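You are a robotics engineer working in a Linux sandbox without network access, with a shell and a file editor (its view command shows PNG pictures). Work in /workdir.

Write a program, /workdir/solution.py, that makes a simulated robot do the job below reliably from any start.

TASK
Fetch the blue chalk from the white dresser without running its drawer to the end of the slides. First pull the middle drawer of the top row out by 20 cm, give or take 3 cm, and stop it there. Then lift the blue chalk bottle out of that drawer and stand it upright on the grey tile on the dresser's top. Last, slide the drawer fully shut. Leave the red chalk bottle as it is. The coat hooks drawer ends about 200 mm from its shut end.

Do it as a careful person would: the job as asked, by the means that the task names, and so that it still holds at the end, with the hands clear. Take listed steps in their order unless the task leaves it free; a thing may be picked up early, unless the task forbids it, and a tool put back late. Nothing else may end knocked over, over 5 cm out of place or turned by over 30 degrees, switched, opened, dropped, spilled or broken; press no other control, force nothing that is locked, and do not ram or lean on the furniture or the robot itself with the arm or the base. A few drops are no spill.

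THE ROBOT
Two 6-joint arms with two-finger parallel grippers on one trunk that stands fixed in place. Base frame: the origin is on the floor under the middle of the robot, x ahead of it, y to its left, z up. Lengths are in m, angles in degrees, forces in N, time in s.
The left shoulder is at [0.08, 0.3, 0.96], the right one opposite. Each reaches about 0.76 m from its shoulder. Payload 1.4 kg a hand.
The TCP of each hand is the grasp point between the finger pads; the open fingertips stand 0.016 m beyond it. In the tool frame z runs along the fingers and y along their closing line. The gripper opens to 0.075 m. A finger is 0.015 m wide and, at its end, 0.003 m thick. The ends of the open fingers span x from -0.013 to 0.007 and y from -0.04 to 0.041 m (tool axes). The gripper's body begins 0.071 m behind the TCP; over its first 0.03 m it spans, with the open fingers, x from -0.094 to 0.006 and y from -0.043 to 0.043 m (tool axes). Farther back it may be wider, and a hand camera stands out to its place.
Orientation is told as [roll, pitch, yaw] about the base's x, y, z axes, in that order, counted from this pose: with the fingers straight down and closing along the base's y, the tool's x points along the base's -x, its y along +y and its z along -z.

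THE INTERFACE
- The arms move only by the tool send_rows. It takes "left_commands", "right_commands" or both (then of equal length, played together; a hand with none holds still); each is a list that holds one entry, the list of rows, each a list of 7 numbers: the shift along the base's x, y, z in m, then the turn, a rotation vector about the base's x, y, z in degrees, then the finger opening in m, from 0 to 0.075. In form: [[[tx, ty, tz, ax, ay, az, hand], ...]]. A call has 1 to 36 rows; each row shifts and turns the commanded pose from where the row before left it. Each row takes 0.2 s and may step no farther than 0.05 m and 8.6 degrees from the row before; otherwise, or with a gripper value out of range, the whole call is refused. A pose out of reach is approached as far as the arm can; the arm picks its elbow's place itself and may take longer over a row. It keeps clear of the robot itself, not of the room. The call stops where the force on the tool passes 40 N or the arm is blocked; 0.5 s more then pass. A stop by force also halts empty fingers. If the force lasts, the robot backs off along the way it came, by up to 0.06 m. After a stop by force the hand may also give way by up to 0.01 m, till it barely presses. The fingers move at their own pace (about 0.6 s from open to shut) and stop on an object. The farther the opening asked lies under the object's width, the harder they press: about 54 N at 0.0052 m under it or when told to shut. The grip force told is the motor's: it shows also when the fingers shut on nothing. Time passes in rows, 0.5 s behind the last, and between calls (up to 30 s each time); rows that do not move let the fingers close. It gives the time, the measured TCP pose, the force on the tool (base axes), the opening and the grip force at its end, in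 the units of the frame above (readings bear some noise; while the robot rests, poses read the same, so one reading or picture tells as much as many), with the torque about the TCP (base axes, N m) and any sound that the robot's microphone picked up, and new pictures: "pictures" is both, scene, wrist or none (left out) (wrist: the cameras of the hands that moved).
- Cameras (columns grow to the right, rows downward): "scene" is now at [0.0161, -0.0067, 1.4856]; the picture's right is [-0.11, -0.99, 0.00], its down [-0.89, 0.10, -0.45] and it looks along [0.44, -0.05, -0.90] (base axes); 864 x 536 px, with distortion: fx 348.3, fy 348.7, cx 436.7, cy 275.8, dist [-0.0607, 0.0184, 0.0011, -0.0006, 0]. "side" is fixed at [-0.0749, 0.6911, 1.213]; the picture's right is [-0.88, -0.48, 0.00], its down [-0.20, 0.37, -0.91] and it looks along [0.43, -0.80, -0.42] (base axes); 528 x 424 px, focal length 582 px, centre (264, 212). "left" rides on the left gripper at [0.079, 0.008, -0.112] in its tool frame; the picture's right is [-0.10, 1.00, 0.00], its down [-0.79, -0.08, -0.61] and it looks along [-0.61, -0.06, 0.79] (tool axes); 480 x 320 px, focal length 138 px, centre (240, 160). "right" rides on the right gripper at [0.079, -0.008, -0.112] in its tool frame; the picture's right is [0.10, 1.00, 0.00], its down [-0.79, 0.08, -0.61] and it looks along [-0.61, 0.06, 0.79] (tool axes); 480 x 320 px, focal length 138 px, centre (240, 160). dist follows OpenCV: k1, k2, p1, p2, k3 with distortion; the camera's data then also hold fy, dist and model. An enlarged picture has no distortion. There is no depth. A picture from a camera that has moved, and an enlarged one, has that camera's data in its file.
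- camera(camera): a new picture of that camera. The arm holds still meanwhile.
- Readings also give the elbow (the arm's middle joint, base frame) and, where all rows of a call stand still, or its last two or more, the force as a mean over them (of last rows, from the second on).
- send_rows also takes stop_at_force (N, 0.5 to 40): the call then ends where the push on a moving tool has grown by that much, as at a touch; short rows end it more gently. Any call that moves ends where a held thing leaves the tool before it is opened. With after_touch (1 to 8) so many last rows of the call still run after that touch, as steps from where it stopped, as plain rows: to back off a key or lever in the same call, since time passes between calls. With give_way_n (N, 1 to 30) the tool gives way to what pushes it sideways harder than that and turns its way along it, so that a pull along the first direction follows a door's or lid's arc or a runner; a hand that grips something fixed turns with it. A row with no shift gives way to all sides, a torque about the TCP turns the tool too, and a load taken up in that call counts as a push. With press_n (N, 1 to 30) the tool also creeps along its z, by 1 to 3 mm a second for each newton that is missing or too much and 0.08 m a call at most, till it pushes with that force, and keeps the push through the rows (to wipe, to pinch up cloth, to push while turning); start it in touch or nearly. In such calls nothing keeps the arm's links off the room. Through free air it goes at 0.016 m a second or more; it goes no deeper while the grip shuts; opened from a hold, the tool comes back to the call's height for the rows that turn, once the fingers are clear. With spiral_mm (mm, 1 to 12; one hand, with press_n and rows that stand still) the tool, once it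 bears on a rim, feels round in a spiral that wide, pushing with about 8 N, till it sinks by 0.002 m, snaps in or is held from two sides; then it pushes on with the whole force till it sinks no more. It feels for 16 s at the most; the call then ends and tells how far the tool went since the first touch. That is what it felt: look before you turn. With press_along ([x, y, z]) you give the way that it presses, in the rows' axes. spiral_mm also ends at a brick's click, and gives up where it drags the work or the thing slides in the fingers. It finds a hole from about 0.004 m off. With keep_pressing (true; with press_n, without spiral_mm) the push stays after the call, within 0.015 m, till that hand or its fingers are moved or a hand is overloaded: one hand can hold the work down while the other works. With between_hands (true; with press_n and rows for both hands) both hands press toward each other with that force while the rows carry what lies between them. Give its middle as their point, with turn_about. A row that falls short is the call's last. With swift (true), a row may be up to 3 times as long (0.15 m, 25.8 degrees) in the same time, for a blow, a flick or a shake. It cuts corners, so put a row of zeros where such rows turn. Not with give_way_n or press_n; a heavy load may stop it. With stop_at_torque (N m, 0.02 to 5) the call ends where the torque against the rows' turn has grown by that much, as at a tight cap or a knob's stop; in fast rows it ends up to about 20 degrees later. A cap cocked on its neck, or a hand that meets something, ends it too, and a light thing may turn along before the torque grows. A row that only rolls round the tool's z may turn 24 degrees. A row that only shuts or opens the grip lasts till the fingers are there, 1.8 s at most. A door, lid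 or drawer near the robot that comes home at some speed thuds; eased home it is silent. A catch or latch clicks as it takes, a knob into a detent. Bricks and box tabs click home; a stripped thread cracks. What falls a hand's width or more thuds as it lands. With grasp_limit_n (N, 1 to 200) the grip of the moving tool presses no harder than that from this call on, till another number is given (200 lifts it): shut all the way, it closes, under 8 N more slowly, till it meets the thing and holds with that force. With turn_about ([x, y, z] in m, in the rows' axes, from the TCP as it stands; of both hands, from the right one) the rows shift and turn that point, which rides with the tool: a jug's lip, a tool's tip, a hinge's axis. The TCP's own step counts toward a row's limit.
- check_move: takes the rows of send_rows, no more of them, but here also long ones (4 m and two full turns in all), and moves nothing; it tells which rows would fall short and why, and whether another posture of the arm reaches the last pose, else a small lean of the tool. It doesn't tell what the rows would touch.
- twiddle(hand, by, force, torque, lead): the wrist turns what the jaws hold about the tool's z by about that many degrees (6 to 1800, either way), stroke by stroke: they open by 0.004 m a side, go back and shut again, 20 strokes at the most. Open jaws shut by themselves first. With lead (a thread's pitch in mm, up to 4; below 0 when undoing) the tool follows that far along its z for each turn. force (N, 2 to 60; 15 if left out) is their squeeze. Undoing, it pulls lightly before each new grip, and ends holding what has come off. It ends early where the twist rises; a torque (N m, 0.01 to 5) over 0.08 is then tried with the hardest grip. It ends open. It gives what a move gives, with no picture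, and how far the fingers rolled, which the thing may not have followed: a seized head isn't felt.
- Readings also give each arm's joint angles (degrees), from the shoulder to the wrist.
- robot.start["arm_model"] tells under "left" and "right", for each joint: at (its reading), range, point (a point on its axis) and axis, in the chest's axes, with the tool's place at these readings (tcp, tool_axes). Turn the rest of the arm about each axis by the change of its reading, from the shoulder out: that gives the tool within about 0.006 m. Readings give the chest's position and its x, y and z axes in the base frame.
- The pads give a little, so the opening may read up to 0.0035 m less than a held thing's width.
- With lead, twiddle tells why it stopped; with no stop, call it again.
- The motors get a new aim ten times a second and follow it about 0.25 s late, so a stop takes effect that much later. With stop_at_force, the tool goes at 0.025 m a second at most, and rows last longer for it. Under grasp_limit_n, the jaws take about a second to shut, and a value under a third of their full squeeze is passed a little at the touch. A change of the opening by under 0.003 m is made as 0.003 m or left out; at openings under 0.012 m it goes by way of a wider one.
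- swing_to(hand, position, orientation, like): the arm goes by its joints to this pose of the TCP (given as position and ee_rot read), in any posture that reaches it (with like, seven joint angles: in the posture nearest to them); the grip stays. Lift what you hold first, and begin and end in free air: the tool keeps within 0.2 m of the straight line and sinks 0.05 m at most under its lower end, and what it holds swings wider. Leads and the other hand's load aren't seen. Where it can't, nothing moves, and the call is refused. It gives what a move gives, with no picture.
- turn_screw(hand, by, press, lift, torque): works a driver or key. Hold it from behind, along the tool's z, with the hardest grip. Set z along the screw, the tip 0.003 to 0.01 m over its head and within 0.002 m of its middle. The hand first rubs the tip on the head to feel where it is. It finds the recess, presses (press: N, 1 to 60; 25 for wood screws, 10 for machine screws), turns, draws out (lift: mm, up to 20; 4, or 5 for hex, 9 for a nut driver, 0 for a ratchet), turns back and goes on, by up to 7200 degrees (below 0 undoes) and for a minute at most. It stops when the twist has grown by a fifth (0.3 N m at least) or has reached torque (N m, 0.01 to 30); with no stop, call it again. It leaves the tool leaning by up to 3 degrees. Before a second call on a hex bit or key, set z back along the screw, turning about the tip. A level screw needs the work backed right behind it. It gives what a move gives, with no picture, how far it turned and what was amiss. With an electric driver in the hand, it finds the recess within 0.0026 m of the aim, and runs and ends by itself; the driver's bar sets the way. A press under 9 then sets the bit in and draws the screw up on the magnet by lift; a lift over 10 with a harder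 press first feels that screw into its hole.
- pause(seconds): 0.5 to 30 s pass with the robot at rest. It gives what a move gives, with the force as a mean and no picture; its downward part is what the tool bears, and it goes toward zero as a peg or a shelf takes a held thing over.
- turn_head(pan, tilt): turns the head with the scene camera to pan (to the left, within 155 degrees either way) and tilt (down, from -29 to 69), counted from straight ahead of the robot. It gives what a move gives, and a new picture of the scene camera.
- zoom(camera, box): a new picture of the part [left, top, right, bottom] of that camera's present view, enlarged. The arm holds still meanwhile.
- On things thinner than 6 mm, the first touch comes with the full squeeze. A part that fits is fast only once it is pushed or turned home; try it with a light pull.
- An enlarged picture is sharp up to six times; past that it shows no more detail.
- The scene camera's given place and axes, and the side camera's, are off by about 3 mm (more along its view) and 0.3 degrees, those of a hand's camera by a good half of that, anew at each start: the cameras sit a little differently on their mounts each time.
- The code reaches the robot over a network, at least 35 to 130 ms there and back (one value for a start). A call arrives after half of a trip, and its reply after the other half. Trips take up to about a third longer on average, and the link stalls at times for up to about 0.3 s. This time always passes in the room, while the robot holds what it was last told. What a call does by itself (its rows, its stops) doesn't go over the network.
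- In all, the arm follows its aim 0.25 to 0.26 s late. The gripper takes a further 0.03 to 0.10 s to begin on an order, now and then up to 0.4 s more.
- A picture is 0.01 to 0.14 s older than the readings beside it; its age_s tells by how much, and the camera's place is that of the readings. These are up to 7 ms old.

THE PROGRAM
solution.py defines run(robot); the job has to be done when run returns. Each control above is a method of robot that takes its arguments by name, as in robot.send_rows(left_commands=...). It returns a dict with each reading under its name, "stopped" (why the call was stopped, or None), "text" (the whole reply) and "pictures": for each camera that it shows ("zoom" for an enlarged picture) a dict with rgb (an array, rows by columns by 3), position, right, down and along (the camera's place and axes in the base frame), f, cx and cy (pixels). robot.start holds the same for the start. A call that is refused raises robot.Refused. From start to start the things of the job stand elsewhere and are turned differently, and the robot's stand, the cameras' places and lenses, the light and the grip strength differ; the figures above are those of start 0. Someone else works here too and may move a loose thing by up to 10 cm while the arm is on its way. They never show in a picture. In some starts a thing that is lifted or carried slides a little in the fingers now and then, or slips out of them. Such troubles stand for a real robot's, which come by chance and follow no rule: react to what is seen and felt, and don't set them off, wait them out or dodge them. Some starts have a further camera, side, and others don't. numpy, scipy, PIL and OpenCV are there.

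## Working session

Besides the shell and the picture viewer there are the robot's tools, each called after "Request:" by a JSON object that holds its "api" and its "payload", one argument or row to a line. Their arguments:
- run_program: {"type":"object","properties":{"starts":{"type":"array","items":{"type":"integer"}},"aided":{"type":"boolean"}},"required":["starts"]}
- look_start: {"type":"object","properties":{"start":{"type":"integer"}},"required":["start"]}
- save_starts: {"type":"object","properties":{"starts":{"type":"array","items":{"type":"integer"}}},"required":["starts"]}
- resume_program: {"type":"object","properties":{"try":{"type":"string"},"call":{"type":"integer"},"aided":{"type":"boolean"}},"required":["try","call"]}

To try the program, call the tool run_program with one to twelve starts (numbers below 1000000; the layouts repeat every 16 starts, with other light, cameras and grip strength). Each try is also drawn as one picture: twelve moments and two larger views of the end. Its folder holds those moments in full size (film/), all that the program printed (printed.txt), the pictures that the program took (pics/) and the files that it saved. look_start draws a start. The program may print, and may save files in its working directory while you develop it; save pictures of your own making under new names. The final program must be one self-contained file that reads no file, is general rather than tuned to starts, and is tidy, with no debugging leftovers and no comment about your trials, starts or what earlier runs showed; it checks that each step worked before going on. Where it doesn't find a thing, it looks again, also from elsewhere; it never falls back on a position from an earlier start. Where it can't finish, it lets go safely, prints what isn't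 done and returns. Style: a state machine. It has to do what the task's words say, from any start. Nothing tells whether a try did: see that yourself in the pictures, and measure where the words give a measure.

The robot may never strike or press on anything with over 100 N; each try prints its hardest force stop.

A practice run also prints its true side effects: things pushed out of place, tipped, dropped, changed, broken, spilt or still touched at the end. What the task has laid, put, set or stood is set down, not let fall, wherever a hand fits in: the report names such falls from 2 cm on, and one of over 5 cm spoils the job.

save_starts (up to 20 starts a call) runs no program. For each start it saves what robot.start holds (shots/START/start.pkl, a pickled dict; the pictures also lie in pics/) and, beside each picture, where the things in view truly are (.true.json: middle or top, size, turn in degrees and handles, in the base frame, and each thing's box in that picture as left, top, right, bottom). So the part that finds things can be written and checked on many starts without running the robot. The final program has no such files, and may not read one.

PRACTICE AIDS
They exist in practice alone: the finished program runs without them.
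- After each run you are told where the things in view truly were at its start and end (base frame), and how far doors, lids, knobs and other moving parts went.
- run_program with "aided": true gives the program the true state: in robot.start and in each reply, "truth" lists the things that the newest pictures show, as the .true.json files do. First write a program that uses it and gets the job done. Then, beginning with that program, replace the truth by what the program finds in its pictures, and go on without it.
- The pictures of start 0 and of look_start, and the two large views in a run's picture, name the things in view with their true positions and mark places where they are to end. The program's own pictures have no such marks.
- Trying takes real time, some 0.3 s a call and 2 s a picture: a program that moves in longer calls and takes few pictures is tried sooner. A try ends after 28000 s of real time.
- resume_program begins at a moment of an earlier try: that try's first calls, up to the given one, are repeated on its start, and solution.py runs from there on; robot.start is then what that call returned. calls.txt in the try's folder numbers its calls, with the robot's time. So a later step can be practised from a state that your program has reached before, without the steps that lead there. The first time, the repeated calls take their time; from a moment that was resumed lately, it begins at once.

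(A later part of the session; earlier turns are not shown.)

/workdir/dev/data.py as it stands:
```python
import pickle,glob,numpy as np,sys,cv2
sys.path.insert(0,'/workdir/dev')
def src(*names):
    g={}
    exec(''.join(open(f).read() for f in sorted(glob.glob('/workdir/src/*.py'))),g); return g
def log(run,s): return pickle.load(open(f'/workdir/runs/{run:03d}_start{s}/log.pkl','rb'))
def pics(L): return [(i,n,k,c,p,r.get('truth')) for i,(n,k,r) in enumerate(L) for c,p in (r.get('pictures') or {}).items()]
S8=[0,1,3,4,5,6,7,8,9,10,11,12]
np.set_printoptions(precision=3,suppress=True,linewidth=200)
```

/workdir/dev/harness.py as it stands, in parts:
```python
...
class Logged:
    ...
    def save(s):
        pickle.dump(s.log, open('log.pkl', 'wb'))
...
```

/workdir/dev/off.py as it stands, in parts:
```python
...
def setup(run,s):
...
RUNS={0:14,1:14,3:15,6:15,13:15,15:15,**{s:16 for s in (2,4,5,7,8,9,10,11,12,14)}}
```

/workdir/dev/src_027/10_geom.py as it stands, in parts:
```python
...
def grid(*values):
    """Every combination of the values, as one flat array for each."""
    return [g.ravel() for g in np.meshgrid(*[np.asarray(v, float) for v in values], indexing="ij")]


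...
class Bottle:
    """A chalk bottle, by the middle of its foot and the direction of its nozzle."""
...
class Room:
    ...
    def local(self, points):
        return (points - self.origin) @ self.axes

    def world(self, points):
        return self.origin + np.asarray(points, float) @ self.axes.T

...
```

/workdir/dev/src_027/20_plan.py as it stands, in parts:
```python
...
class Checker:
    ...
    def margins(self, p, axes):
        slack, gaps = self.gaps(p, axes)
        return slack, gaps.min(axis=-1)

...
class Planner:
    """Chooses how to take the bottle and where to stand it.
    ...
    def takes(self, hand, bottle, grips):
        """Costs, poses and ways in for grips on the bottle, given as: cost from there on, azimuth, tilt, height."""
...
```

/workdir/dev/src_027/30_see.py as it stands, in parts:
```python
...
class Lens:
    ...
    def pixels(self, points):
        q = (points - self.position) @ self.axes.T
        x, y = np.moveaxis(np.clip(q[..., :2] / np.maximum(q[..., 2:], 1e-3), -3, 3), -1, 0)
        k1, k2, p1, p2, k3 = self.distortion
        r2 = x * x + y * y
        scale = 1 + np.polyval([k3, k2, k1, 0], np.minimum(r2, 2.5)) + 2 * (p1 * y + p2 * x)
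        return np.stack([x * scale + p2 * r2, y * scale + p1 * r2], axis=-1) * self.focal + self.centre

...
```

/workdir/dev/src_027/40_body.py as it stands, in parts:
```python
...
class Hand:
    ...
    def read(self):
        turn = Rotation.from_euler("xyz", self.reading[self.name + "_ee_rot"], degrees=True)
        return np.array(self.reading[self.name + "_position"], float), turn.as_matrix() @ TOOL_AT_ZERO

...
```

View /workdir/pics/slip215.png

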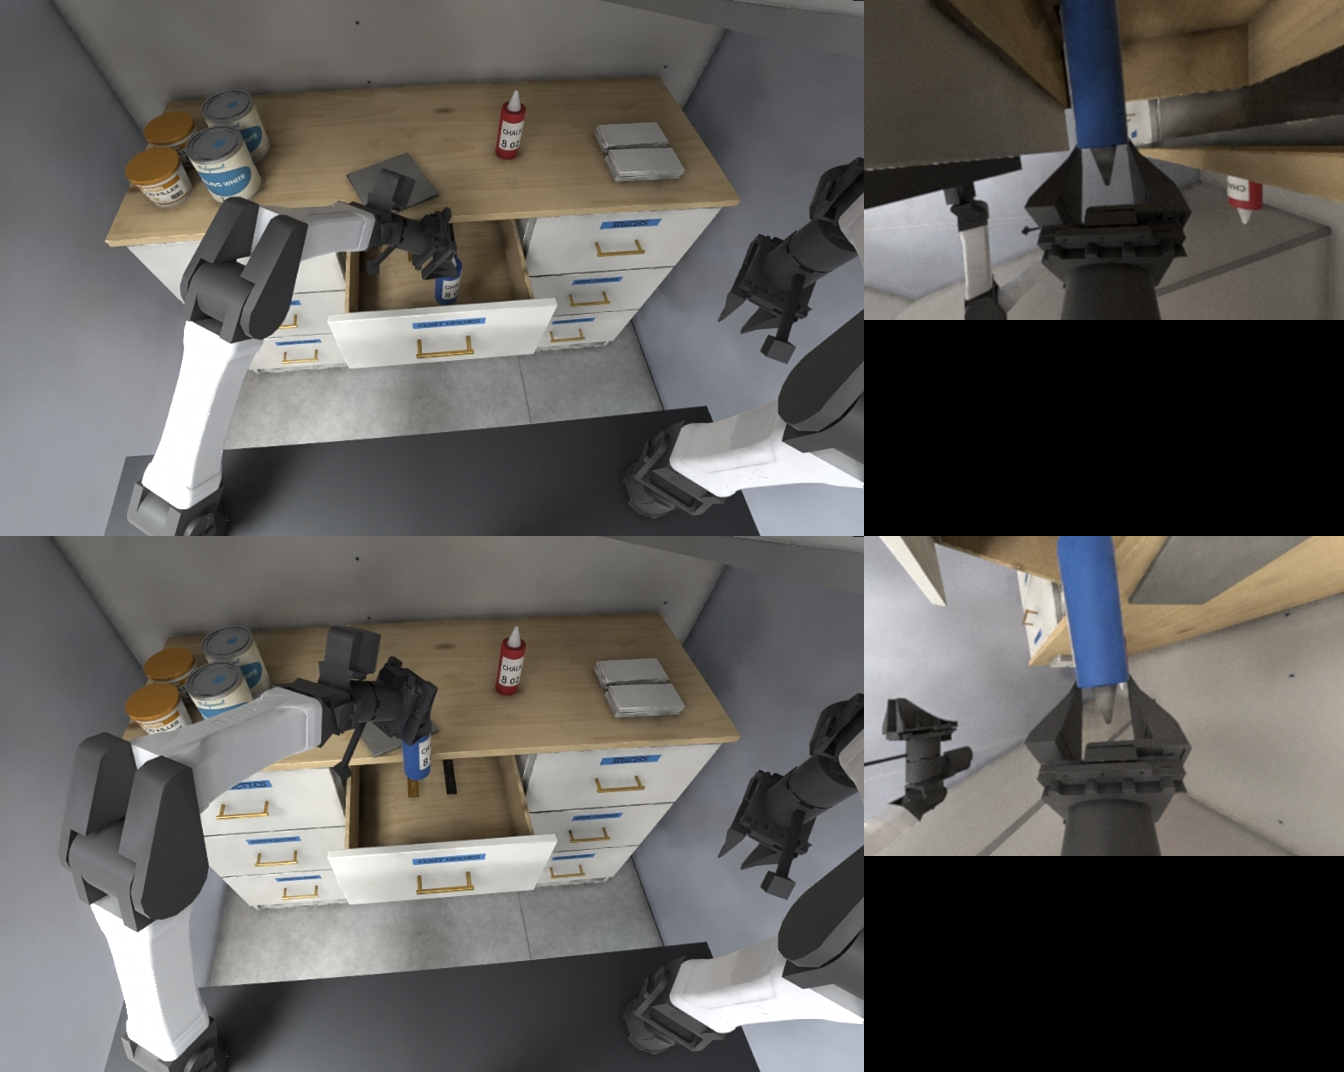

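```bash
cd /workdir; cat > dev/slips.py <<'EOF'
import re,glob,numpy as np
for f in sorted(glob.glob('runs/*/log.txt')):
    t=open(f).read()
    L=t.split('\n')
    out=[]
    for i,l in enumerate(L):
        m=re.match(r'\s*END (grasp|line_up) .*held B\[([^\]]*)\]\[([^\]]*)\] hold H (\w+) \[([^\]]*)\] az(\S+) t(\S+)',l)
        if m:
            foot=np.array(m[2].split(),float); ax=np.array(m[3].split(),float)
            out.append(f"{m[1][0]}{-foot@ax*1000:.0f}(t{m[7]})")
        if l.startswith('TROUBLE') and 'left the tool' in l: out.append('LOST')
        m=re.search(r'g0\.000 -> .* w (0\.0[45]\d*) (\d+\.\d)',l)
        if m and float(m[2])<15: out.append(f'weak{m[2]}')
    if out: print(f.split('/')[1], int(f.split('start')[1].split('/')[0])%16, ' '.join(out))
EOF
python3 dev/slips.py; cat dev/lean8.py
```

```text
013_start0 0 g101(t50) l96(t43)
014_start0 0 g99(t55) l100(t54)
014_start1 1 g74(t55) l74(t53) g100(t75) l100(t72)
014_start3 3 g98(t60) l98(t60) g113(t85) l122(t84) l122(t85) l123(t87) l123(t89) l124(t90) l123(t90)
015_start13 13 g115(t-10) l115(t-10) g99(t45) LOST g99(t25) l100(t24) g101(t60) l100(t60)
015_start15 15 g84(t35) l89(t30) g98(t75) l98(t72)
015_start3 3 g80(t45) l101(t43) g99(t80) l99(t79)
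015_start6 6 g97(t75) l98(t71)
016_start10 10 g72(t55) l72(t51)
016_start11 11 g85(t40) l84(t33)
016_start12 12 g112(t60) l112(t62)
016_start14 14 g110(t65) l112(t64)
016_start2 2 g110(t65) l110(t65)
016_start4 4 g100(t50) LOST g112(t60) l115(t60)
016_start5 5 g111(t60) l112(t61) g87(t65) l87(t62)
016_start7 7 g112(t70) l111(t70)
016_start8 8 g85(t40) l85(t32) g74(t55) l74(t53)
016_start9 9 g85(t55) l84(t48) g100(t75) l106(t74)
017_start0 0 g73(t50)
017_start11 11 g72(t50)
017_start2 2 g111(t65) g101(t-30) l113(t76) g98(t90) l99(t-3) g98(t55) l98(t55)
018_start16 0 g69(t50) l69(t34)
018_start17 1 g72(t55) l73(t54) g86(t70) l107(t70)
018_start19 3 g81(t40) l82(t32) g113(t85) l113(t83)
018_start22 6 g96(t80) l98(t77)
018_start23 7 g111(t70) l110(t70)
018_start24 8 g84(t40) l85(t34) g75(t55) l75(t54)
018_start25 9 g85(t55) l84(t49) g101(t75) l106(t75)
018_start26 10 g73(t55) l73(t52)
018_start29 13 g111(t-10) l111(t-11) g99(t45) l104(t42)
018_start31 15 g83(t45) l83(t43) g100(t75) l100(t70)
018_start36 4 g96(t50) l98(t51)
018_start46 14 g113(t65) l113(t66)
019_start25 9 g83(t55) l82(t48) g100(t75) l100(t74)
019_start35 3 g84(t40) l84(t33) g113(t85) l113(t83)
019_start38 6 g96(t80) l97(t77)
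019_start39 7 g114(t60) weak0.7 LOST g100(t60) l99(t59)
019_start45 13 g113(t-5) l113(t-5) g98(t45) l98(t38)
019_start55 7 g112(t60) l112(t60)
020_start33 1 g87(t55) l87(t55) g101(t75) l101(t75)
020_start41 9 g85(t55) l85(t55) g99(t80) l99(t80)
020_start48 0 g86(t45) l84(t45)
020_start54 6 g100(t80) l100(t80)
020_start61 13 g109(t-5) l117(t-5) g113(t50) l115(t50)
021_start40 8 g72(t55) l72(t55)
021_start42 10 g71(t55) l71(t55)
021_start58 10 g71(t55) l73(t55)
021_start71 7 g111(t60) l125(t60)
021_start74 10 g72(t55) l73(t55)
022_start0 0 g100(t50) l97(t50) l97(t50)
022_start12 12 g113(t60) l118(t60) l118(t60)
022_start5 5 g114(t70) l112(t70) l112(t70) g87(t70) l87(t70)
024_start104 8 g84(t35) l84(t34) g74(t60) l74(t60)
024_start105 9 g85(t60) l83(t60) g98(t75) l103(t75)
024_start107 11 g73(t55) l73(t55)
025_start104 8 g73(t50) l73(t50)
025_start105 9 g83(t75) l84(t75)
025_start107 11 g73(t45) l72(t45)
025_start118 6 g113(t80) l112(t80) l113(t80)
025_start119 7 g112(t65) l112(t65)
025_start122 10 g71(t55) l72(t55)
026_start119 7 g113(t67) l112(t66)
026_start120 8 g81(t39) l85(t38)
026_start121 9 g94(t75) l95(t75)
026_start122 10 g70(t56) l71(t56)
026_start135 7 g111(t65) l111(t65)
026_start138 10 g72(t57) l73(t56)
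028_start213 5 g112(t63) l115(t63) g91(t67) l89(t67)
028_start215 7 g110(t67) LOST g113(t53) l114(t54)
import sys; sys.path.insert(0,'/workdir/dev')
from off import *
import time
np.set_printoptions(precision=3,suppress=True,linewidth=220)
for run,s in [(r,s) for s,r in sorted(RUNS.items())]+[(25,122),(21,42),(21,58),(25,119),(25,104),(25,105),(25,118),(26,121),(26,138),(26,135),(26,120)]:
    job=setup(run,s); t=time.time()
    if s in RUNS and s!=10 and job.room.opening<.212:
        job.bottle=Bottle(job.bottle.foot-job.room.inward*(.212-job.room.opening),UP); job.room.opening=.212
    out=chain(job,job.bottle); print(s,'%.0fs'%(time.time()-t),' || '.join(re.sub(r' \[[^\]]*\] az',' az',o) for o in out))
```

```bash
cd /workdir; cat src/10_geom.py
```

```text
# --------------------------------------------------------------------------- geometry

def unit(v):
    v = np.asarray(v, float)
    return v / np.linalg.norm(v, axis=-1, keepdims=True)


def dot(a, b):
    return np.sum(a * b, axis=-1)


def level(azimuth):
    """The horizontal unit vectors at these azimuths (degrees)."""
    a = np.radians(azimuth)
    return np.stack([np.cos(a), np.sin(a), np.zeros_like(a)], axis=-1)


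def bearing(v):
    return np.degrees(np.arctan2(v[..., 1], v[..., 0]))


def grid(*values):
    """Every combination of the values, as one flat array for each."""
    return [g.ravel() for g in np.meshgrid(*[np.asarray(v, float) for v in values], indexing="ij")]


def leaning(azimuth, tilt):
    """Unit vectors that lean from straight down toward an azimuth."""
    t = np.radians(np.asarray(tilt, float))[..., None]
    return level(azimuth) * np.sin(t) - UP * np.cos(t)


def level_jaws(azimuth, tilt):
    """Tool axes for leaning fingers that close along a horizontal line, the camera below them."""
    z = leaning(azimuth, tilt)
    y = np.broadcast_to(level(np.asarray(azimuth) + 90.0), z.shape)
    return np.stack([np.cross(y, z), y, z], axis=-1)


def bar_jaws(azimuth, tilt, side):
    """Tool axes for leaning fingers that close across a horizontal bar, the camera to one side."""
    z = leaning(azimuth, tilt)
    x = np.broadcast_to(side * level(azimuth + 90.0), z.shape)
    return np.stack([x, np.cross(z, x), z], axis=-1)


def turn_between(a, b):
    """The rotation vector (radians, base axes) that takes the axes a to the axes b."""
    return Rotation.from_matrix(b @ np.swapaxes(a, -1, -2)).as_rotvec()


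def least_turn(a, b):
    """The smallest rotation vector that takes the direction a to the direction b."""
    normal = np.cross(a, b)
    return normal / max(np.linalg.norm(normal), 1e-9) * np.arctan2(np.linalg.norm(normal), a @ b)


def turned(axes, rotvec):
    rotvec = np.asarray(rotvec, float)
    return Rotation.from_rotvec(rotvec.reshape(-1, 3)).as_matrix().reshape(rotvec.shape + (3,)) @ axes


def undone(motion):
    """The inverse of a motion that is given as a shift and a matrix."""
    shift, turn = motion
    return -shift @ turn, turn.T


def box_distance(x, y, z, low, high):
    a, b, c = (np.maximum(lo - v, v - hi) for v, lo, hi in zip((x, y, z), low, high))
    outside = np.sqrt(np.maximum(a, 0) ** 2 + np.maximum(b, 0) ** 2 + np.maximum(c, 0) ** 2)
    return outside + np.minimum(np.maximum(np.maximum(a, b), c), 0)


def cylinder(a, b, radius):
    """Points on both rims of a cylinder."""
    across = np.linalg.svd(np.subtract([b], [a]))[2][1:]
    ring = radius * level(np.arange(0, 360, 12.0))[:, :2] @ across
    return np.vstack([a + ring, b + ring])


def hand_spheres(opening):
    """Spheres (x, y, z, radius in the tool frame) that cover the gripper and its camera."""
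    half, balls = opening / 2, []
    for s in (-1, 1):
        balls += [(-0.003, s * (half - 0.004), 0.008, 0.009), (-0.004, s * (half + 0.001), -0.022, 0.011)]
        balls += [(x, s * (half + 0.009), -0.044, 0.011) for x in (-0.004, -0.04)]
        balls += [(x, s * (half + 0.016), -0.062, 0.011) for x in np.linspace(-0.003, -0.085, 6)]
        balls += [(x, s * 0.032, -0.088, 0.013) for x in np.linspace(-0.005, -0.083, 4)]
    balls += [(x, 0, -0.086, 0.015) for x in (-0.008, -0.080)]
    balls += [(-0.044, 0, z, 0.032) for z in (-0.115, -0.140, -0.165)]
    balls += [(-0.082, 0, -0.105, 0.018), (0.087, 0, -0.122, 0.02)]
    balls += [(x, 0, -0.12, 0.008) for x in np.linspace(0, 0.06, 5)]
    return np.array(balls)


class Arm:
    """Closed-form kinematics of one arm: a turning base, three parallel joints and a two-joint wrist."""

    def __init__(self, model, chest):
        real = [i for i, axis in enumerate(model["axis"]) if np.linalg.norm(axis) > 0.5]
        point = np.array(model["point"])[real] + chest
        axis = unit(np.array(model["axis"])[real])
        reading, self.limits = np.array(model["at"])[real], np.array(model["range"])[real]
        tool = np.array(model["tool_axes"]).T
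        wrist = point[5] + axis[5] * dot(point[4] - point[5], axis[5])
        self.wrist_in_tool = (wrist - np.array(model["tcp"]) - chest) @ tool
        outward = np.cross(axis[1], UP)
        self.base = np.array([point[0][0], point[0][1], point[1][2]])
        self.shoulder_out = dot(point[1] - self.base, outward)
        links = np.diff([point[1], point[2], point[3], wrist], axis=0)
        self.lengths = np.linalg.norm(links, axis=1)
        slope = np.degrees(np.arctan2(links @ outward, links[:, 2]))
        self.zeros = (reading[1:4] - np.diff(slope, prepend=0) + 180) % 360 - 180

    def plane(self, p, axes):
        """For tool poses: the wrist, the level direction in which the arm points, and its last link's direction."""
        wrist = p + axes @ self.wrist_in_tool
        out = unit((wrist - self.base) * [1, 1, 0])
        across = np.cross(UP, out)
        return wrist, out, unit(axes[..., 2] - across * dot(axes[..., 2], across)[..., None])

    def within_reach(self, p, axes):
        """The positions, drawn in as far as they overstretch the arm."""
        wrist, out, link = self.plane(p, axes)
        span = wrist - self.lengths[2] * link - self.base - self.shoulder_out * out
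        excess = np.linalg.norm(span, axis=-1, keepdims=True) + SPARE_REACH - self.lengths[:2].sum()
        return p - out * np.maximum(excess, 0)

    def bracing(self, p, axes):
        """The shift and the turn, for each metre that the aim rises, that bear a weight and leave the tool in place."""
        wrist, out, link = self.plane(p, axes)
        levers = p - [self.base, wrist - self.lengths[2] * link]
        turns = np.outer(JOINT_GIVE * (levers @ out), np.cross(out, UP))
        shift = np.cross(turns, levers).sum(axis=0)
        return shift / shift[2], turns.sum(axis=0) / shift[2]

    def solve(self, p, axes):
        """For tool poses: the degrees left to a joint limit or to full stretch, and spheres over the links."""
        upper, fore, last = self.lengths
        wrist, out, link = self.plane(p, axes)
        across = np.cross(UP, out)
        motor = np.cross(link, across)
        knuckle, shoulder = wrist - last * link, self.base + self.shoulder_out * out
        r, h = dot(knuckle - shoulder, out), (knuckle - shoulder)[..., 2]
        bend = np.arccos(np.clip((r * r + h * h - upper ** 2 - fore ** 2) / (2 * upper * fore), -1, 1))
        lift = np.arctan2(r, h) - np.arctan2(fore * np.sin(bend), upper + fore * np.cos(bend))
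        pitch = np.pi - np.arctan2(dot(link, out), -link[..., 2]) - lift - bend
        yaw, roll = np.arccos(np.clip([dot(axes[..., 2], across), -dot(axes[..., 0], motor)], -1, 1))
        joints = np.degrees(np.stack([lift, bend, pitch, yaw, roll], axis=-1))
        joints[..., :3] += self.zeros
        slack = np.minimum(joints - self.limits[1:, 0], self.limits[1:, 1] - joints)
        slack[..., 2] *= np.clip(bend, 0.3, 1)  # the pitch swings widely when the arm is nearly straight
        slack = np.minimum(slack.min(axis=-1), (upper + fore - SPARE_REACH - np.hypot(r, h)) / REACH_PER_DEGREE)

        elbow = shoulder + upper * (out * np.sin(lift)[..., None] + UP * np.cos(lift)[..., None])
        centres = [wrist + 0.035 * motor, wrist + 0.065 * motor, (wrist + knuckle) / 2]
        rim = 0.022 * level(np.arange(-90, 91, 45.0))
        centres += [wrist + 0.088 * motor + ahead * link + aside * across for ahead, aside, _ in rim]
        centres += [knuckle + 0.018 * across, knuckle - 0.018 * across]
        centres += [knuckle + (elbow - knuckle) * s for s in (0.2, 0.4, 0.6, 0.8, 1)]
        radii = [0.036] * 3 + [0.015] * 5 + [0.042] * 2 + [0.036, 0.036, 0.040, 0.048, 0.055]
        return slack, np.stack(centres, axis=-2), np.array(radii)


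class Bottle:
    """A chalk bottle, by the middle of its foot and the direction of its nozzle."""

    def __init__(self, foot, axis):
        self.foot, self.axis = foot, axis

    def at(self, height):
        return self.foot + np.multiply.outer(height, self.axis)

    def upright(self):
        return self.axis[2] > 0.9

    def frame(self):
        return turned(np.eye(3), least_turn(UP, self.axis))

    def body(self):
        return cylinder(self.foot, self.at(BOTTLE_BODY), BOTTLE_RADIUS)

    def nozzle(self):
        collar, tip = self.at(np.array([[0.126, 0.134], [0.14, 0.15]]))
        return np.vstack([cylinder(*collar, 0.007), cylinder(*tip, 0.002)])

    def spheres(self):
        rim = self.at(0.01) + 0.017 * level(np.arange(0, 360, 60.0)) @ self.frame().T
        stack = self.at(np.array([0.035, 0.065, 0.095, 0.128, 0.152]))
        return np.c_[np.vstack([rim, stack]), [0.01] * 6 + [BOTTLE_RADIUS + 0.002] * 3 + [0.014, 0.009]]

    def in_tool(self, p, axes):
        return Bottle((self.foot - p) @ axes, self.axis @ axes)

    def in_base(self, p, axes):
        return Bottle(p + axes @ self.foot, axes @ self.axis)


class Tile:
    """The grey tile, by the middle of its upper face and its turn."""

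    def __init__(self, middle, yaw):
        self.middle, self.sides = middle, level([yaw, yaw + 90.0])

    def margin(self, points):
        """How far points lie inside the tile's edge, seen from above."""
        return TILE_HALF - np.abs((points - self.middle) @ self.sides.T).max(axis=-1)


class Room:
    """What is known of the dresser and of the things on it.

    The dresser's frame has its origin on the floor under the shut middle handle; its axes point
    into the dresser, to the left and up.
    """

    def __init__(self, origin, yaw):
        self.origin, self.yaw = np.asarray(origin, float), yaw
        self.inward, self.left = level(yaw), level(yaw + 90.0)
        self.axes = np.stack([self.inward, self.left, UP], axis=-1)
        self.opening = 0.0
        self.clutter = self.free = self.tile = None

    def local(self, points):
        return (points - self.origin) @ self.axes

    def world(self, points):
        return self.origin + np.asarray(points, float) @ self.axes.T

    def handle(self, opening):
        return self.world([-opening, 0, HANDLE_Z])

    def bar(self, opening=None):
        """Points along the middle handle's bar."""
        middle = self.handle(self.opening if opening is None else opening)
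        return middle + np.outer(np.linspace(-BAR_HALF, BAR_HALF, 9), self.left)

    def inside(self, z):
        """The corners, at this height, of the part of the drawer that stands out."""
        depth, side = grid([FRONT - self.opening, TOP_EDGE], [-INSIDE_HALF, INSIDE_HALF])
        return self.world(np.c_[depth, side, z + 0 * side])

    def below(self, point):
        """The place on the tile, the top or the drawer's floor that lies under a point."""
        on_top = point[2] > TOP_UNDER and self.local(point)[0] > TOP_EDGE
        z = (TILE_Z if self.tile and self.tile.margin(point) > 0 else TOP_Z) if on_top else FLOOR_Z
        return np.r_[point[:2], z]

    def distance(self, points):
        """How far points are from the furniture, the walls and the clutter on the top."""
        depth, side, z = np.ascontiguousarray(np.moveaxis(self.local(points), -1, 0), np.float32)
        half, slid = np.abs(side), depth + np.float32(self.opening)
        parts = [box_distance(depth, half, z, *box) for box in CARCASS_BOXES]
        parts += [box_distance(slid, half, z, *box) for box in DRAWER_BOXES]
        under = (SOFFIT_Z - SOFFIT_SLOPE * depth - z) / np.hypot(1, SOFFIT_SLOPE)
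        parts += [TOP_BACK - depth, WALL_SIDE - half, np.maximum(under, side - SOFFIT_SIDE)]
        if self.free is not None:
            parts.append(np.hypot(self.room_on_top(points), np.maximum(np.abs(z - TOP_Z) - CLUTTER_HEIGHT, 0)))
        return np.min(parts, axis=0).astype(float)

    def note_clutter(self, standing, shown):
        """Take over a map of what stands on the top; parts that were never seen count as taken."""
        self.clutter = np.where(shown, standing, True if self.clutter is None else self.clutter)
        self.free = MAP_CELL * ndimage.distance_transform_edt(~self.clutter)

    def room_on_top(self, points):
        """The horizontal distance from points to the clutter on the top."""
        cell = (self.local(points)[..., :2] - MAP_LOW) / MAP_CELL
        inside = np.clip(cell, 0, np.array(self.free.shape) - 1)
        on_map = ndimage.map_coordinates(self.free, np.moveaxis(inside, -1, 0), order=1)
        return np.hypot(on_map, np.hypot(*np.moveaxis(cell - inside, -1, 0)) * MAP_CELL)
```

```bash
cd /workdir; cat dev/off.py; nproc; time python3 dev/lean8.py 2>&1 | cut -c1-250
```

```text
# offline helpers: rebuild the job's knowledge at the first survey of a logged run
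from data import *
import re,types
g=src(); globals().update(g)
def setup(run,s):
    L=log(run,s); txt=open(f'/workdir/runs/{run:03d}_start{s}/log.txt').read()
    rob=types.SimpleNamespace(start=L[0][2],Refused=Exception); job=Job(rob)
    m=re.search(r'\[(\d+)\][^\n]*\n(?:  SEE[^\n]*\n)*  END survey opening (\S+) bottle B\[(.*?)\]',txt); i=int(m.group(1))
    th=[k for k,(n,_,r) in enumerate(L) if n=='turn_head'][0]
    room=find_dresser(View(L[th][2]['pictures']['scene']))
    o=re.search(r'SEE match_handle \(array\(\[(.*?)\]',txt).group(1); room.origin=np.array([float(x) for x in o.split(',')])*[1,1,0]
    room.opening=float(m.group(2)); job.room=room; job.bottle=Bottle(np.array([float(x) for x in m.group(3).split()]),UP)
    last=[r for n,_,r in L[:i] if n=='send_rows'][-1]
    for h in job.hands: h.reading=last; h.aim=h.read()
    job.eyes.scene=View([r['pictures']['scene'] for n,_,r in L[:i+1] if n in('camera','turn_head')][-1])
    room.tile=job.see_tile(job.bottle)
    return job
def hs(o):
    z=o.axes[:,2]; y=o.axes[:,1]
    return f"{o.hand.name[0]} {o.p.round(3)} az{(np.degrees(np.arctan2(y[1],y[0]))+90)%360-180:.0f} t{np.degrees(np.arctan2(-o.axes[2,0],-z[2])):.0f} way{np.degrees(np.arccos(o.way[2])):.0f}"
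def chain(job,b,verbose=True):
    pl=Planner(job.hands,job.room); out=[]
    for k in range(5):
        gs=pl.grasps(b)
        if not gs: out.append('NOGRASP'); break
        h=gs[0]; sl,gap=pl.checkers[h.hand].margins(h.p,h.axes); held=b.in_tool(h.p,h.axes)
        ps=pl.places(h.hand,held)
        if not ps: out.append('NOPLACE'); break
        q=ps[0]; s2,g2=pl.checkers[h.hand].margins(q.p,q.axes); b=Bottle(held.in_base(q.p,q.axes).foot,UP)
        out.append(f"{hs(h)} ({sl:.0f}°,{gap*1000:.0f}mm) -> {b.foot.round(3)} ({s2:.0f}°,{g2*1000:.0f}mm)")
        if job.room.tile.margin(b.foot)>0 and b.foot[2]>.84: out.append(f'off {np.linalg.norm(b.foot-job.room.tile.middle)*1000:.0f}'); break
    return out
RUNS={0:14,1:14,3:15,6:15,13:15,15:15,**{s:16 for s in (2,4,5,7,8,9,10,11,12,14)}}
2
0 3s r az80 t45 way50 (56°,24mm) -> [ 0.595 -0.06   0.849] (41°,65mm) || off 0
1 3s r az72 t54 way62 (44°,22mm) -> [ 0.66  -0.204  0.84 ] (57°,64mm) || r az10 t68 way75 (69°,65mm) -> [ 0.723 -0.034  0.849] (12°,42mm) || off 7
2 3s r az98 t64 way37 (31°,8mm) -> [0.657 0.038 0.849] (17°,78mm) || off 0
3 5s l az-70 t54 way62 (48°,21mm) -> [ 0.566 -0.046  0.84 ] (53°,74mm) || r az18 t84 way87 (39°,44mm) -> [ 0.765 -0.013  0.849] (1°,28mm) || off 28
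4 3s l az-95 t56 way50 (36°,11mm) -> [0.69  0.255 0.849] (38°,96mm) || off 0
5 4s l az-98 t64 way50 (32°,10mm) -> [0.613 0.059 0.84 ] (82°,87mm) || r az32 t60 way62 (38°,60mm) -> [ 0.71  -0.112  0.849] (22°,51mm) || off 0
6 3s l az-100 t68 way12 (29°,7mm) -> [0.716 0.035 0.849] (13°,65mm) || off 14
7 2s l az-112 t70 way87 (17°,3mm) -> [0.674 0.033 0.849] (46°,47mm) || off 0
8 3s l az-55 t38 way62 (56°,11mm) -> [0.609 0.049 0.849] (8°,77mm) || off 14
9 2s l az42 t75 way12 (13°,11mm) -> [0.749 0.029 0.849] (4°,36mm) || off 21
10 2s l az2 t56 way62 (24°,10mm) -> [0.658 0.531 0.849] (41°,56mm) || off 0
11 3s l az-62 t45 way50 (43°,20mm) -> [0.659 0.124 0.849] (16°,72mm) || off 0
12 3s l az-60 t58 way0 (52°,14mm) -> [0.653 0.223 0.849] (73°,101mm) || off 0
13 4s l az-52 t-6 way0 (20°,8mm) -> [ 0.404 -0.019  0.593] (19°,17mm) || r az80 t48 way25 (53°,26mm) -> [ 0.619 -0.05   0.849] (30°,96mm) || off 0
14 4s l az-100 t60 way12 (32°,8mm) -> [0.666 0.049 0.84 ] (33°,96mm) || r az30 t70 way75 (30°,50mm) -> [ 0.743 -0.086  0.849] (15°,38mm) || off 7
15 5s l az-58 t40 way62 (60°,14mm) -> [0.569 0.048 0.84 ] (44°,68mm) || r az32 t74 way75 (63°,50mm) -> [ 0.733 -0.016  0.849] (8°,43mm) || off 14
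122 2s l az2 t56 way62 (24°,9mm) -> [0.658 0.537 0.849] (39°,56mm) || off 0
42 2s l az2 t56 way62 (20°,10mm) -> [0.644 0.533 0.849] (51°,56mm) || off 0
58 2s l az2 t56 way62 (21°,10mm) -> [0.648 0.533 0.849] (48°,56mm) || off 0
119 2s l az-112 t70 way87 (19°,5mm) -> [0.676 0.032 0.849] (44°,44mm) || off 0
104 3s l az-55 t38 way62 (55°,10mm) -> [0.612 0.053 0.849] (7°,77mm) || off 14
105 3s l az42 t76 way12 (12°,12mm) -> [0.745 0.026 0.849] (9°,36mm) || off 21
118 3s l az-102 t74 way12 (23°,7mm) -> [0.727 0.027 0.849] (15°,52mm) || off 14
121 3s l az42 t76 way12 (12°,13mm) -> [0.744 0.029 0.849] (11°,36mm) || off 14
138 2s l az2 t56 way62 (22°,10mm) -> [0.651 0.525 0.849] (48°,56mm) || off 0
135 2s l az-112 t70 way87 (19°,5mm) -> [0.682 0.039 0.849] (42°,44mm) || off 0
120 3s l az-55 t38 way62 (55°,9mm) -> [0.609 0.059 0.849] (11°,77mm) || off 21
real	1m30.062s
user	1m27.915s
sys	0m0.908s
```

```bash
cd /workdir; cat > dev/deep.py <<'EOF'
import sys; sys.path.insert(0,'/workdir/dev')
from off import *
np.set_printoptions(precision=3,suppress=True,linewidth=220)
for run,s in [(r,s) for s,r in sorted(RUNS.items())]:
    job=setup(run,s)
    if s!=10 and job.room.opening<.212:
        job.bottle=Bottle(job.bottle.foot-job.room.inward*(.212-job.room.opening),UP); job.room.opening=.212
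    pl=Planner(job.hands,job.room); b=job.bottle
    print(s,'bottle local',job.room.local(b.foot)+[job.room.opening-FRONT_INSIDE,0,0],'yaw %.0f'%job.room.yaw)
    row,az=grid(range(len(GRIPS)),np.arange(0,360,5.0)); row=row.astype(int)
    res=[]
    for hand in pl.checkers:
        onward=(pl.stand_cost[hand]+pl.spot_cost).min(axis=1)
        grips=np.c_[0*az,az,GRIPS[row]]
        c,p,ax,way=pl.takes(hand,b,grips)
        res.append((c,onward[row],p,ax,hand))
    for h in (0.072,0.085,0.099,0.112):
        best=None
        for c,on,p,ax,hand in res:
            t=np.where(GRIPS[row,1]==h,c+on,np.inf); i=np.argmin(t)
            if t[i]<np.inf and (best is None or t[i]<best[0]):
                sl,gap=pl.checkers[hand].margins(p[i],ax[i]); k=np.argmin((pl.stand_cost[hand]+pl.spot_cost)[row[i]])
                best=(t[i],f"   h{h} {hand.name[0]} az{az[i]:.0f} t{GRIPS[row[i],0]:.0f} take {c[i]:.2f} onward {on[i]:.2f} slack {sl:.0f} gap {gap*1000:.0f} -> z{pl.spots[k][2]}")
        print(best[1] if best else f'   h{h} none')
EOF
time python3 dev/deep.py
```

```text
0 bottle local [0.103 0.042 0.593] yaw 0
   h0.072 r az80 t50 take 0.13 onward 0.02 slack 53 gap 20 -> z0.849
   h0.085 r az80 t45 take 0.10 onward 0.02 slack 56 gap 23 -> z0.849
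   h0.099 r az80 t50 take 0.09 onward 0.02 slack 58 gap 26 -> z0.849
   h0.112 r az80 t60 take 0.09 onward 0.02 slack 50 gap 24 -> z0.849
1 bottle local [0.12  0.044 0.593] yaw -0
   h0.072 r az70 t50 take 0.17 onward 0.25 slack 42 gap 18 -> z0.84
   h0.085 r az70 t45 take 0.15 onward 0.25 slack 36 gap 23 -> z0.84
   h0.099 r az70 t55 take 0.20 onward 0.25 slack 47 gap 18 -> z0.84
   h0.112 r az85 t70 take 0.41 onward 0.06 slack 37 gap 11 -> z0.849
2 bottle local [0.067 0.034 0.593] yaw 0
   h0.072 r az100 t70 take 1.68 onward 0.07 slack 24 gap 1 -> z0.849
   h0.085 r az100 t45 take 1.29 onward 0.21 slack 47 gap 2 -> z0.84
   h0.099 r az100 t50 take 0.82 onward 0.21 slack 43 gap 5 -> z0.84
   h0.112 r az100 t60 take 0.59 onward 0.06 slack 33 gap 7 -> z0.849
3 bottle local [ 0.124 -0.042  0.593] yaw 0
   h0.072 l az295 t50 take 0.28 onward 0.67 slack 49 gap 15 -> z0.84
   h0.085 l az290 t50 take 0.17 onward 0.67 slack 55 gap 19 -> z0.84
   h0.099 l az290 t55 take 0.22 onward 0.67 slack 47 gap 16 -> z0.84
   h0.112 l az300 t60 take 0.27 onward 0.67 slack 32 gap 14 -> z0.84
4 bottle local [ 0.072 -0.041  0.593] yaw 0
   h0.072 l az255 t70 take 0.78 onward 0.12 slack 19 gap 6 -> z0.849
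   h0.085 l az265 t35 take 0.69 onward 0.25 slack 57 gap 6 -> z0.84
   h0.099 l az265 t50 take 0.53 onward 0.02 slack 43 gap 8 -> z0.849
   h0.112 l az265 t55 take 0.39 onward 0.02 slack 38 gap 11 -> z0.849
5 bottle local [ 0.069 -0.055  0.593] yaw 0
   h0.072 l az260 t55 take 1.53 onward 0.21 slack 39 gap 2 -> z0.84
   h0.085 l az260 t45 take 0.98 onward 0.21 slack 48 gap 4 -> z0.84
   h0.099 l az260 t50 take 0.64 onward 0.21 slack 43 gap 7 -> z0.84
   h0.112 l az260 t60 take 0.44 onward 0.21 slack 34 gap 9 -> z0.84
6 bottle local [0.064 0.    0.593] yaw 0
   h0.072 l az255 t50 take 1.60 onward 0.25 slack 43 gap 1 -> z0.84
   h0.085 l az255 t50 take 1.18 onward 0.25 slack 43 gap 3 -> z0.84
   h0.099 l az255 t55 take 0.91 onward 0.25 slack 38 gap 4 -> z0.84
   h0.112 l az260 t65 take 0.60 onward 0.13 slack 32 gap 7 -> z0.849
7 bottle local [ 0.057 -0.031  0.593] yaw 0
   h0.072 none
   h0.085 l az250 t80 take 2.29 onward 0.04 slack 11 gap 1 -> z0.849
   h0.099 r az65 t-5 take 1.29 onward 1.34 slack 22 gap 3 -> z0.593
   h0.112 l az255 t75 take 1.83 onward 0.02 slack 18 gap 1 -> z0.849
8 bottle local [0.144 0.006 0.593] yaw -0
   h0.072 r az60 t50 take 0.61 onward 0.05 slack 54 gap 11 -> z0.849
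   h0.085 l az305 t40 take 0.53 onward 0.08 slack 57 gap 11 -> z0.849
   h0.099 r az60 t60 take 1.04 onward 0.02 slack 43 gap 9 -> z0.849
   h0.112 l az310 t60 take 1.20 onward 0.02 slack 39 gap 3 -> z0.849
9 bottle local [0.162 0.038 0.593] yaw -0
   h0.072 r az55 t55 take 0.52 onward 0.41 slack 48 gap 9 -> z0.84
   h0.085 r az55 t55 take 0.53 onward 0.41 slack 50 gap 8 -> z0.84
   h0.099 l az45 t75 take 0.59 onward 0.21 slack 8 gap 20 -> z0.849
   h0.112 l az40 t75 take 0.63 onward 0.23 slack 14 gap 8 -> z0.849
10 bottle local [ 0.191 -0.068  0.593] yaw 45
   h0.072 l az0 t55 take 1.02 onward 0.02 slack 27 gap 4 -> z0.849
   h0.085 l az75 t75 take 1.14 onward 0.11 slack 13 gap 10 -> z0.849
   h0.099 l az70 t75 take 1.18 onward 0.04 slack 14 gap 3 -> z0.849
   h0.112 l az55 t70 take 1.44 onward 0.02 slack 29 gap 2 -> z0.849
11 bottle local [ 0.135 -0.015  0.593] yaw -0
   h0.072 l az295 t45 take 0.32 onward 0.03 slack 40 gap 13 -> z0.849
   h0.085 l az295 t55 take 0.33 onward 0.02 slack 45 gap 15 -> z0.849
   h0.099 l az300 t55 take 0.40 onward 0.02 slack 49 gap 16 -> z0.849
   h0.112 l az305 t60 take 0.31 onward 0.02 slack 51 gap 13 -> z0.849
12 bottle local [0.122 0.023 0.593] yaw -0
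   h0.072 r az70 t50 take 0.23 onward 0.23 slack 43 gap 16 -> z0.84
   h0.085 l az300 t45 take 0.40 onward 0.02 slack 57 gap 15 -> z0.849
   h0.099 l az295 t60 take 0.35 onward 0.02 slack 47 gap 13 -> z0.849
   h0.112 l az300 t60 take 0.27 onward 0.02 slack 50 gap 14 -> z0.849
13 bottle local [0.055 0.035 0.593] yaw 0
   h0.072 none
   h0.085 r az110 t70 take 1.89 onward 0.04 slack 18 gap 2 -> z0.849
   h0.099 l az300 t-10 take 1.01 onward 0.66 slack 12 gap 4 -> z0.593
   h0.112 l az305 t-5 take 0.56 onward 0.61 slack 25 gap 8 -> z0.593
14 bottle local [0.068 0.006 0.593] yaw -0
   h0.072 l az260 t65 take 1.46 onward 0.26 slack 28 gap 2 -> z0.84
   h0.085 r az100 t45 take 1.14 onward 0.26 slack 44 gap 3 -> z0.84
   h0.099 l az260 t55 take 0.67 onward 0.27 slack 37 gap 7 -> z0.84
   h0.112 l az260 t60 take 0.52 onward 0.26 slack 32 gap 8 -> z0.84
15 bottle local [ 0.142 -0.008  0.593] yaw 0
   h0.072 l az300 t50 take 0.45 onward 0.32 slack 51 gap 16 -> z0.84
   h0.085 l az305 t40 take 0.49 onward 0.32 slack 60 gap 12 -> z0.84
   h0.099 l az300 t60 take 0.76 onward 0.31 slack 36 gap 7 -> z0.84
   h0.112 r az315 t70 take 0.89 onward 0.20 slack 5 gap 8 -> z0.849
real	0m42.575s
user	0m41.674s
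sys	0m0.391s
```

```bash
cd /workdir; cat > dev/hooks.py <<'EOF'
import sys; sys.path.insert(0,'/workdir/dev')
from off import *
from PIL import Image
tiles=[]
for run,s in [(r,s) for s,r in sorted(RUNS.items())]:
    job=setup(run,s); room=job.room; v=job.eyes.scene
    L=log(run,s)
    # rectify the drawer floor
    d,sd=np.meshgrid(np.linspace(0.36,0,180),np.linspace(0.2,-0.2,200),indexing='ij')
    pts=room.world(np.c_[d.ravel()+FRONT_INSIDE-room.opening,sd.ravel(),np.full(d.size,FLOOR_Z)])
    px=v.pixels(pts).astype(np.float32).reshape(180,200,2)
    im=cv2.remap(np.clip(np.asarray(v.rgb,float)*1.8,0,255).astype(np.uint8),px[...,0],px[...,1],cv2.INTER_LINEAR)
    im=cv2.resize(im,None,fx=1.6,fy=1.6)
    for dd in (0.1,0.125):
        for ss in (-0.04,0.04):
            cv2.circle(im,(int((0.2-ss)/0.4*320),int((0.36-dd)/0.36*288)),20,(0,255,0),1)
    cv2.putText(im,str(s),(5,25),0,0.8,(255,255,0),2)
    tiles.append(im)
Image.fromarray(np.vstack([np.hstack(tiles[i:i+4]) for i in range(0,16,4)])).save('/workdir/pics/hooks.png')
EOF
python3 dev/hooks.py; sed -n 1,60p src/30_see.py
```

```text
# --------------------------------------------------------------------------- sight

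class Lens:
    """The way from the room to a picture's pixels and back."""

    def __init__(self, picture):
        self.position = np.array(picture["position"], float)
        self.axes = np.array([picture["right"], picture["down"], picture["along"]], float)
        self.focal = np.array([picture["f"], picture.get("fy", picture["f"])], float)
        self.centre = np.array([picture["cx"], picture["cy"]], float)
        self.distortion = np.array(picture.get("dist", np.zeros(5)), float)
        self.size = np.array(np.shape(picture["rgb"])[1::-1])

    def pixels(self, points):
        q = (points - self.position) @ self.axes.T
        x, y = np.moveaxis(np.clip(q[..., :2] / np.maximum(q[..., 2:], 1e-3), -3, 3), -1, 0)
        k1, k2, p1, p2, k3 = self.distortion
        r2 = x * x + y * y
        scale = 1 + np.polyval([k3, k2, k1, 0], np.minimum(r2, 2.5)) + 2 * (p1 * y + p2 * x)
        return np.stack([x * scale + p2 * r2, y * scale + p1 * r2], axis=-1) * self.focal + self.centre

    def rays(self, pixels):
        flat = (np.asarray(pixels, float) - self.centre) / self.focal
        flat = cv2.undistortPoints(flat.reshape(-1, 1, 2), np.eye(3), self.distortion).reshape(-1, 2)
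        return unit(np.c_[flat, np.ones(len(flat))] @ self.axes)

    def at_height(self, rays, z):
        return self.position + rays * (z - self.position[2]) / np.minimum(rays[..., 2:], -1e-3)

    def shows(self, pixels):
        return ((pixels > 1) & (pixels < self.size - 2)).all(axis=-1)

    def hidden(self, points, balls):
        """Which points lie outside the picture or behind one of the spheres."""
        hidden = ~self.shows(self.pixels(points))
        rays, depth = unit(points - self.position), np.linalg.norm(points - self.position, axis=-1)
        for ball in balls:
            offset = ball[:3] - self.position
            along = rays @ offset
            hidden |= (along > 0) & (along < depth + ball[3]) & (offset @ offset - along ** 2 < ball[3] ** 2)
        return hidden


class View(Lens):
    """A picture, with its colours freed of the camera's cast."""

    def __init__(self, picture):
        super().__init__(picture)
        rgb = cv2.GaussianBlur(np.asarray(picture["rgb"], np.float32), (0, 0), 0.8)
        colour = np.log(rgb + 3)
        colour -= colour[..., 1:2]
        neutral = (np.abs(colour[..., 0] - colour[..., 2]) < 0.2) & (rgb[..., 1] > 50)
        if neutral.mean() > 0.03:
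            colour -= np.median(colour[neutral], axis=0)
        self.light = rgb.mean(axis=-1)
        self.warmth = colour[..., 0] - colour[..., 2]
        self.blueness = colour[..., 2]
Traceback (most recent call last):
  File "/workdir/dev/hooks.py", line 12, in <module>
    im=cv2.remap(np.clip(np.asarray(v.rgb,float)*1.8,0,255).astype(np.uint8),px[...,0],px[...,1],cv2.INTER_LINEAR)
                                    ^^^^^
AttributeError: 'View' object has no attribute 'rgb'
```

```bash
cd /workdir; sed -i 's/np.asarray(v.rgb,float)\*1.8/np.repeat(v.light[...,None],3,2)*2.0/' dev/hooks.py; python3 dev/hooks.py
```

```text
(no output)
```

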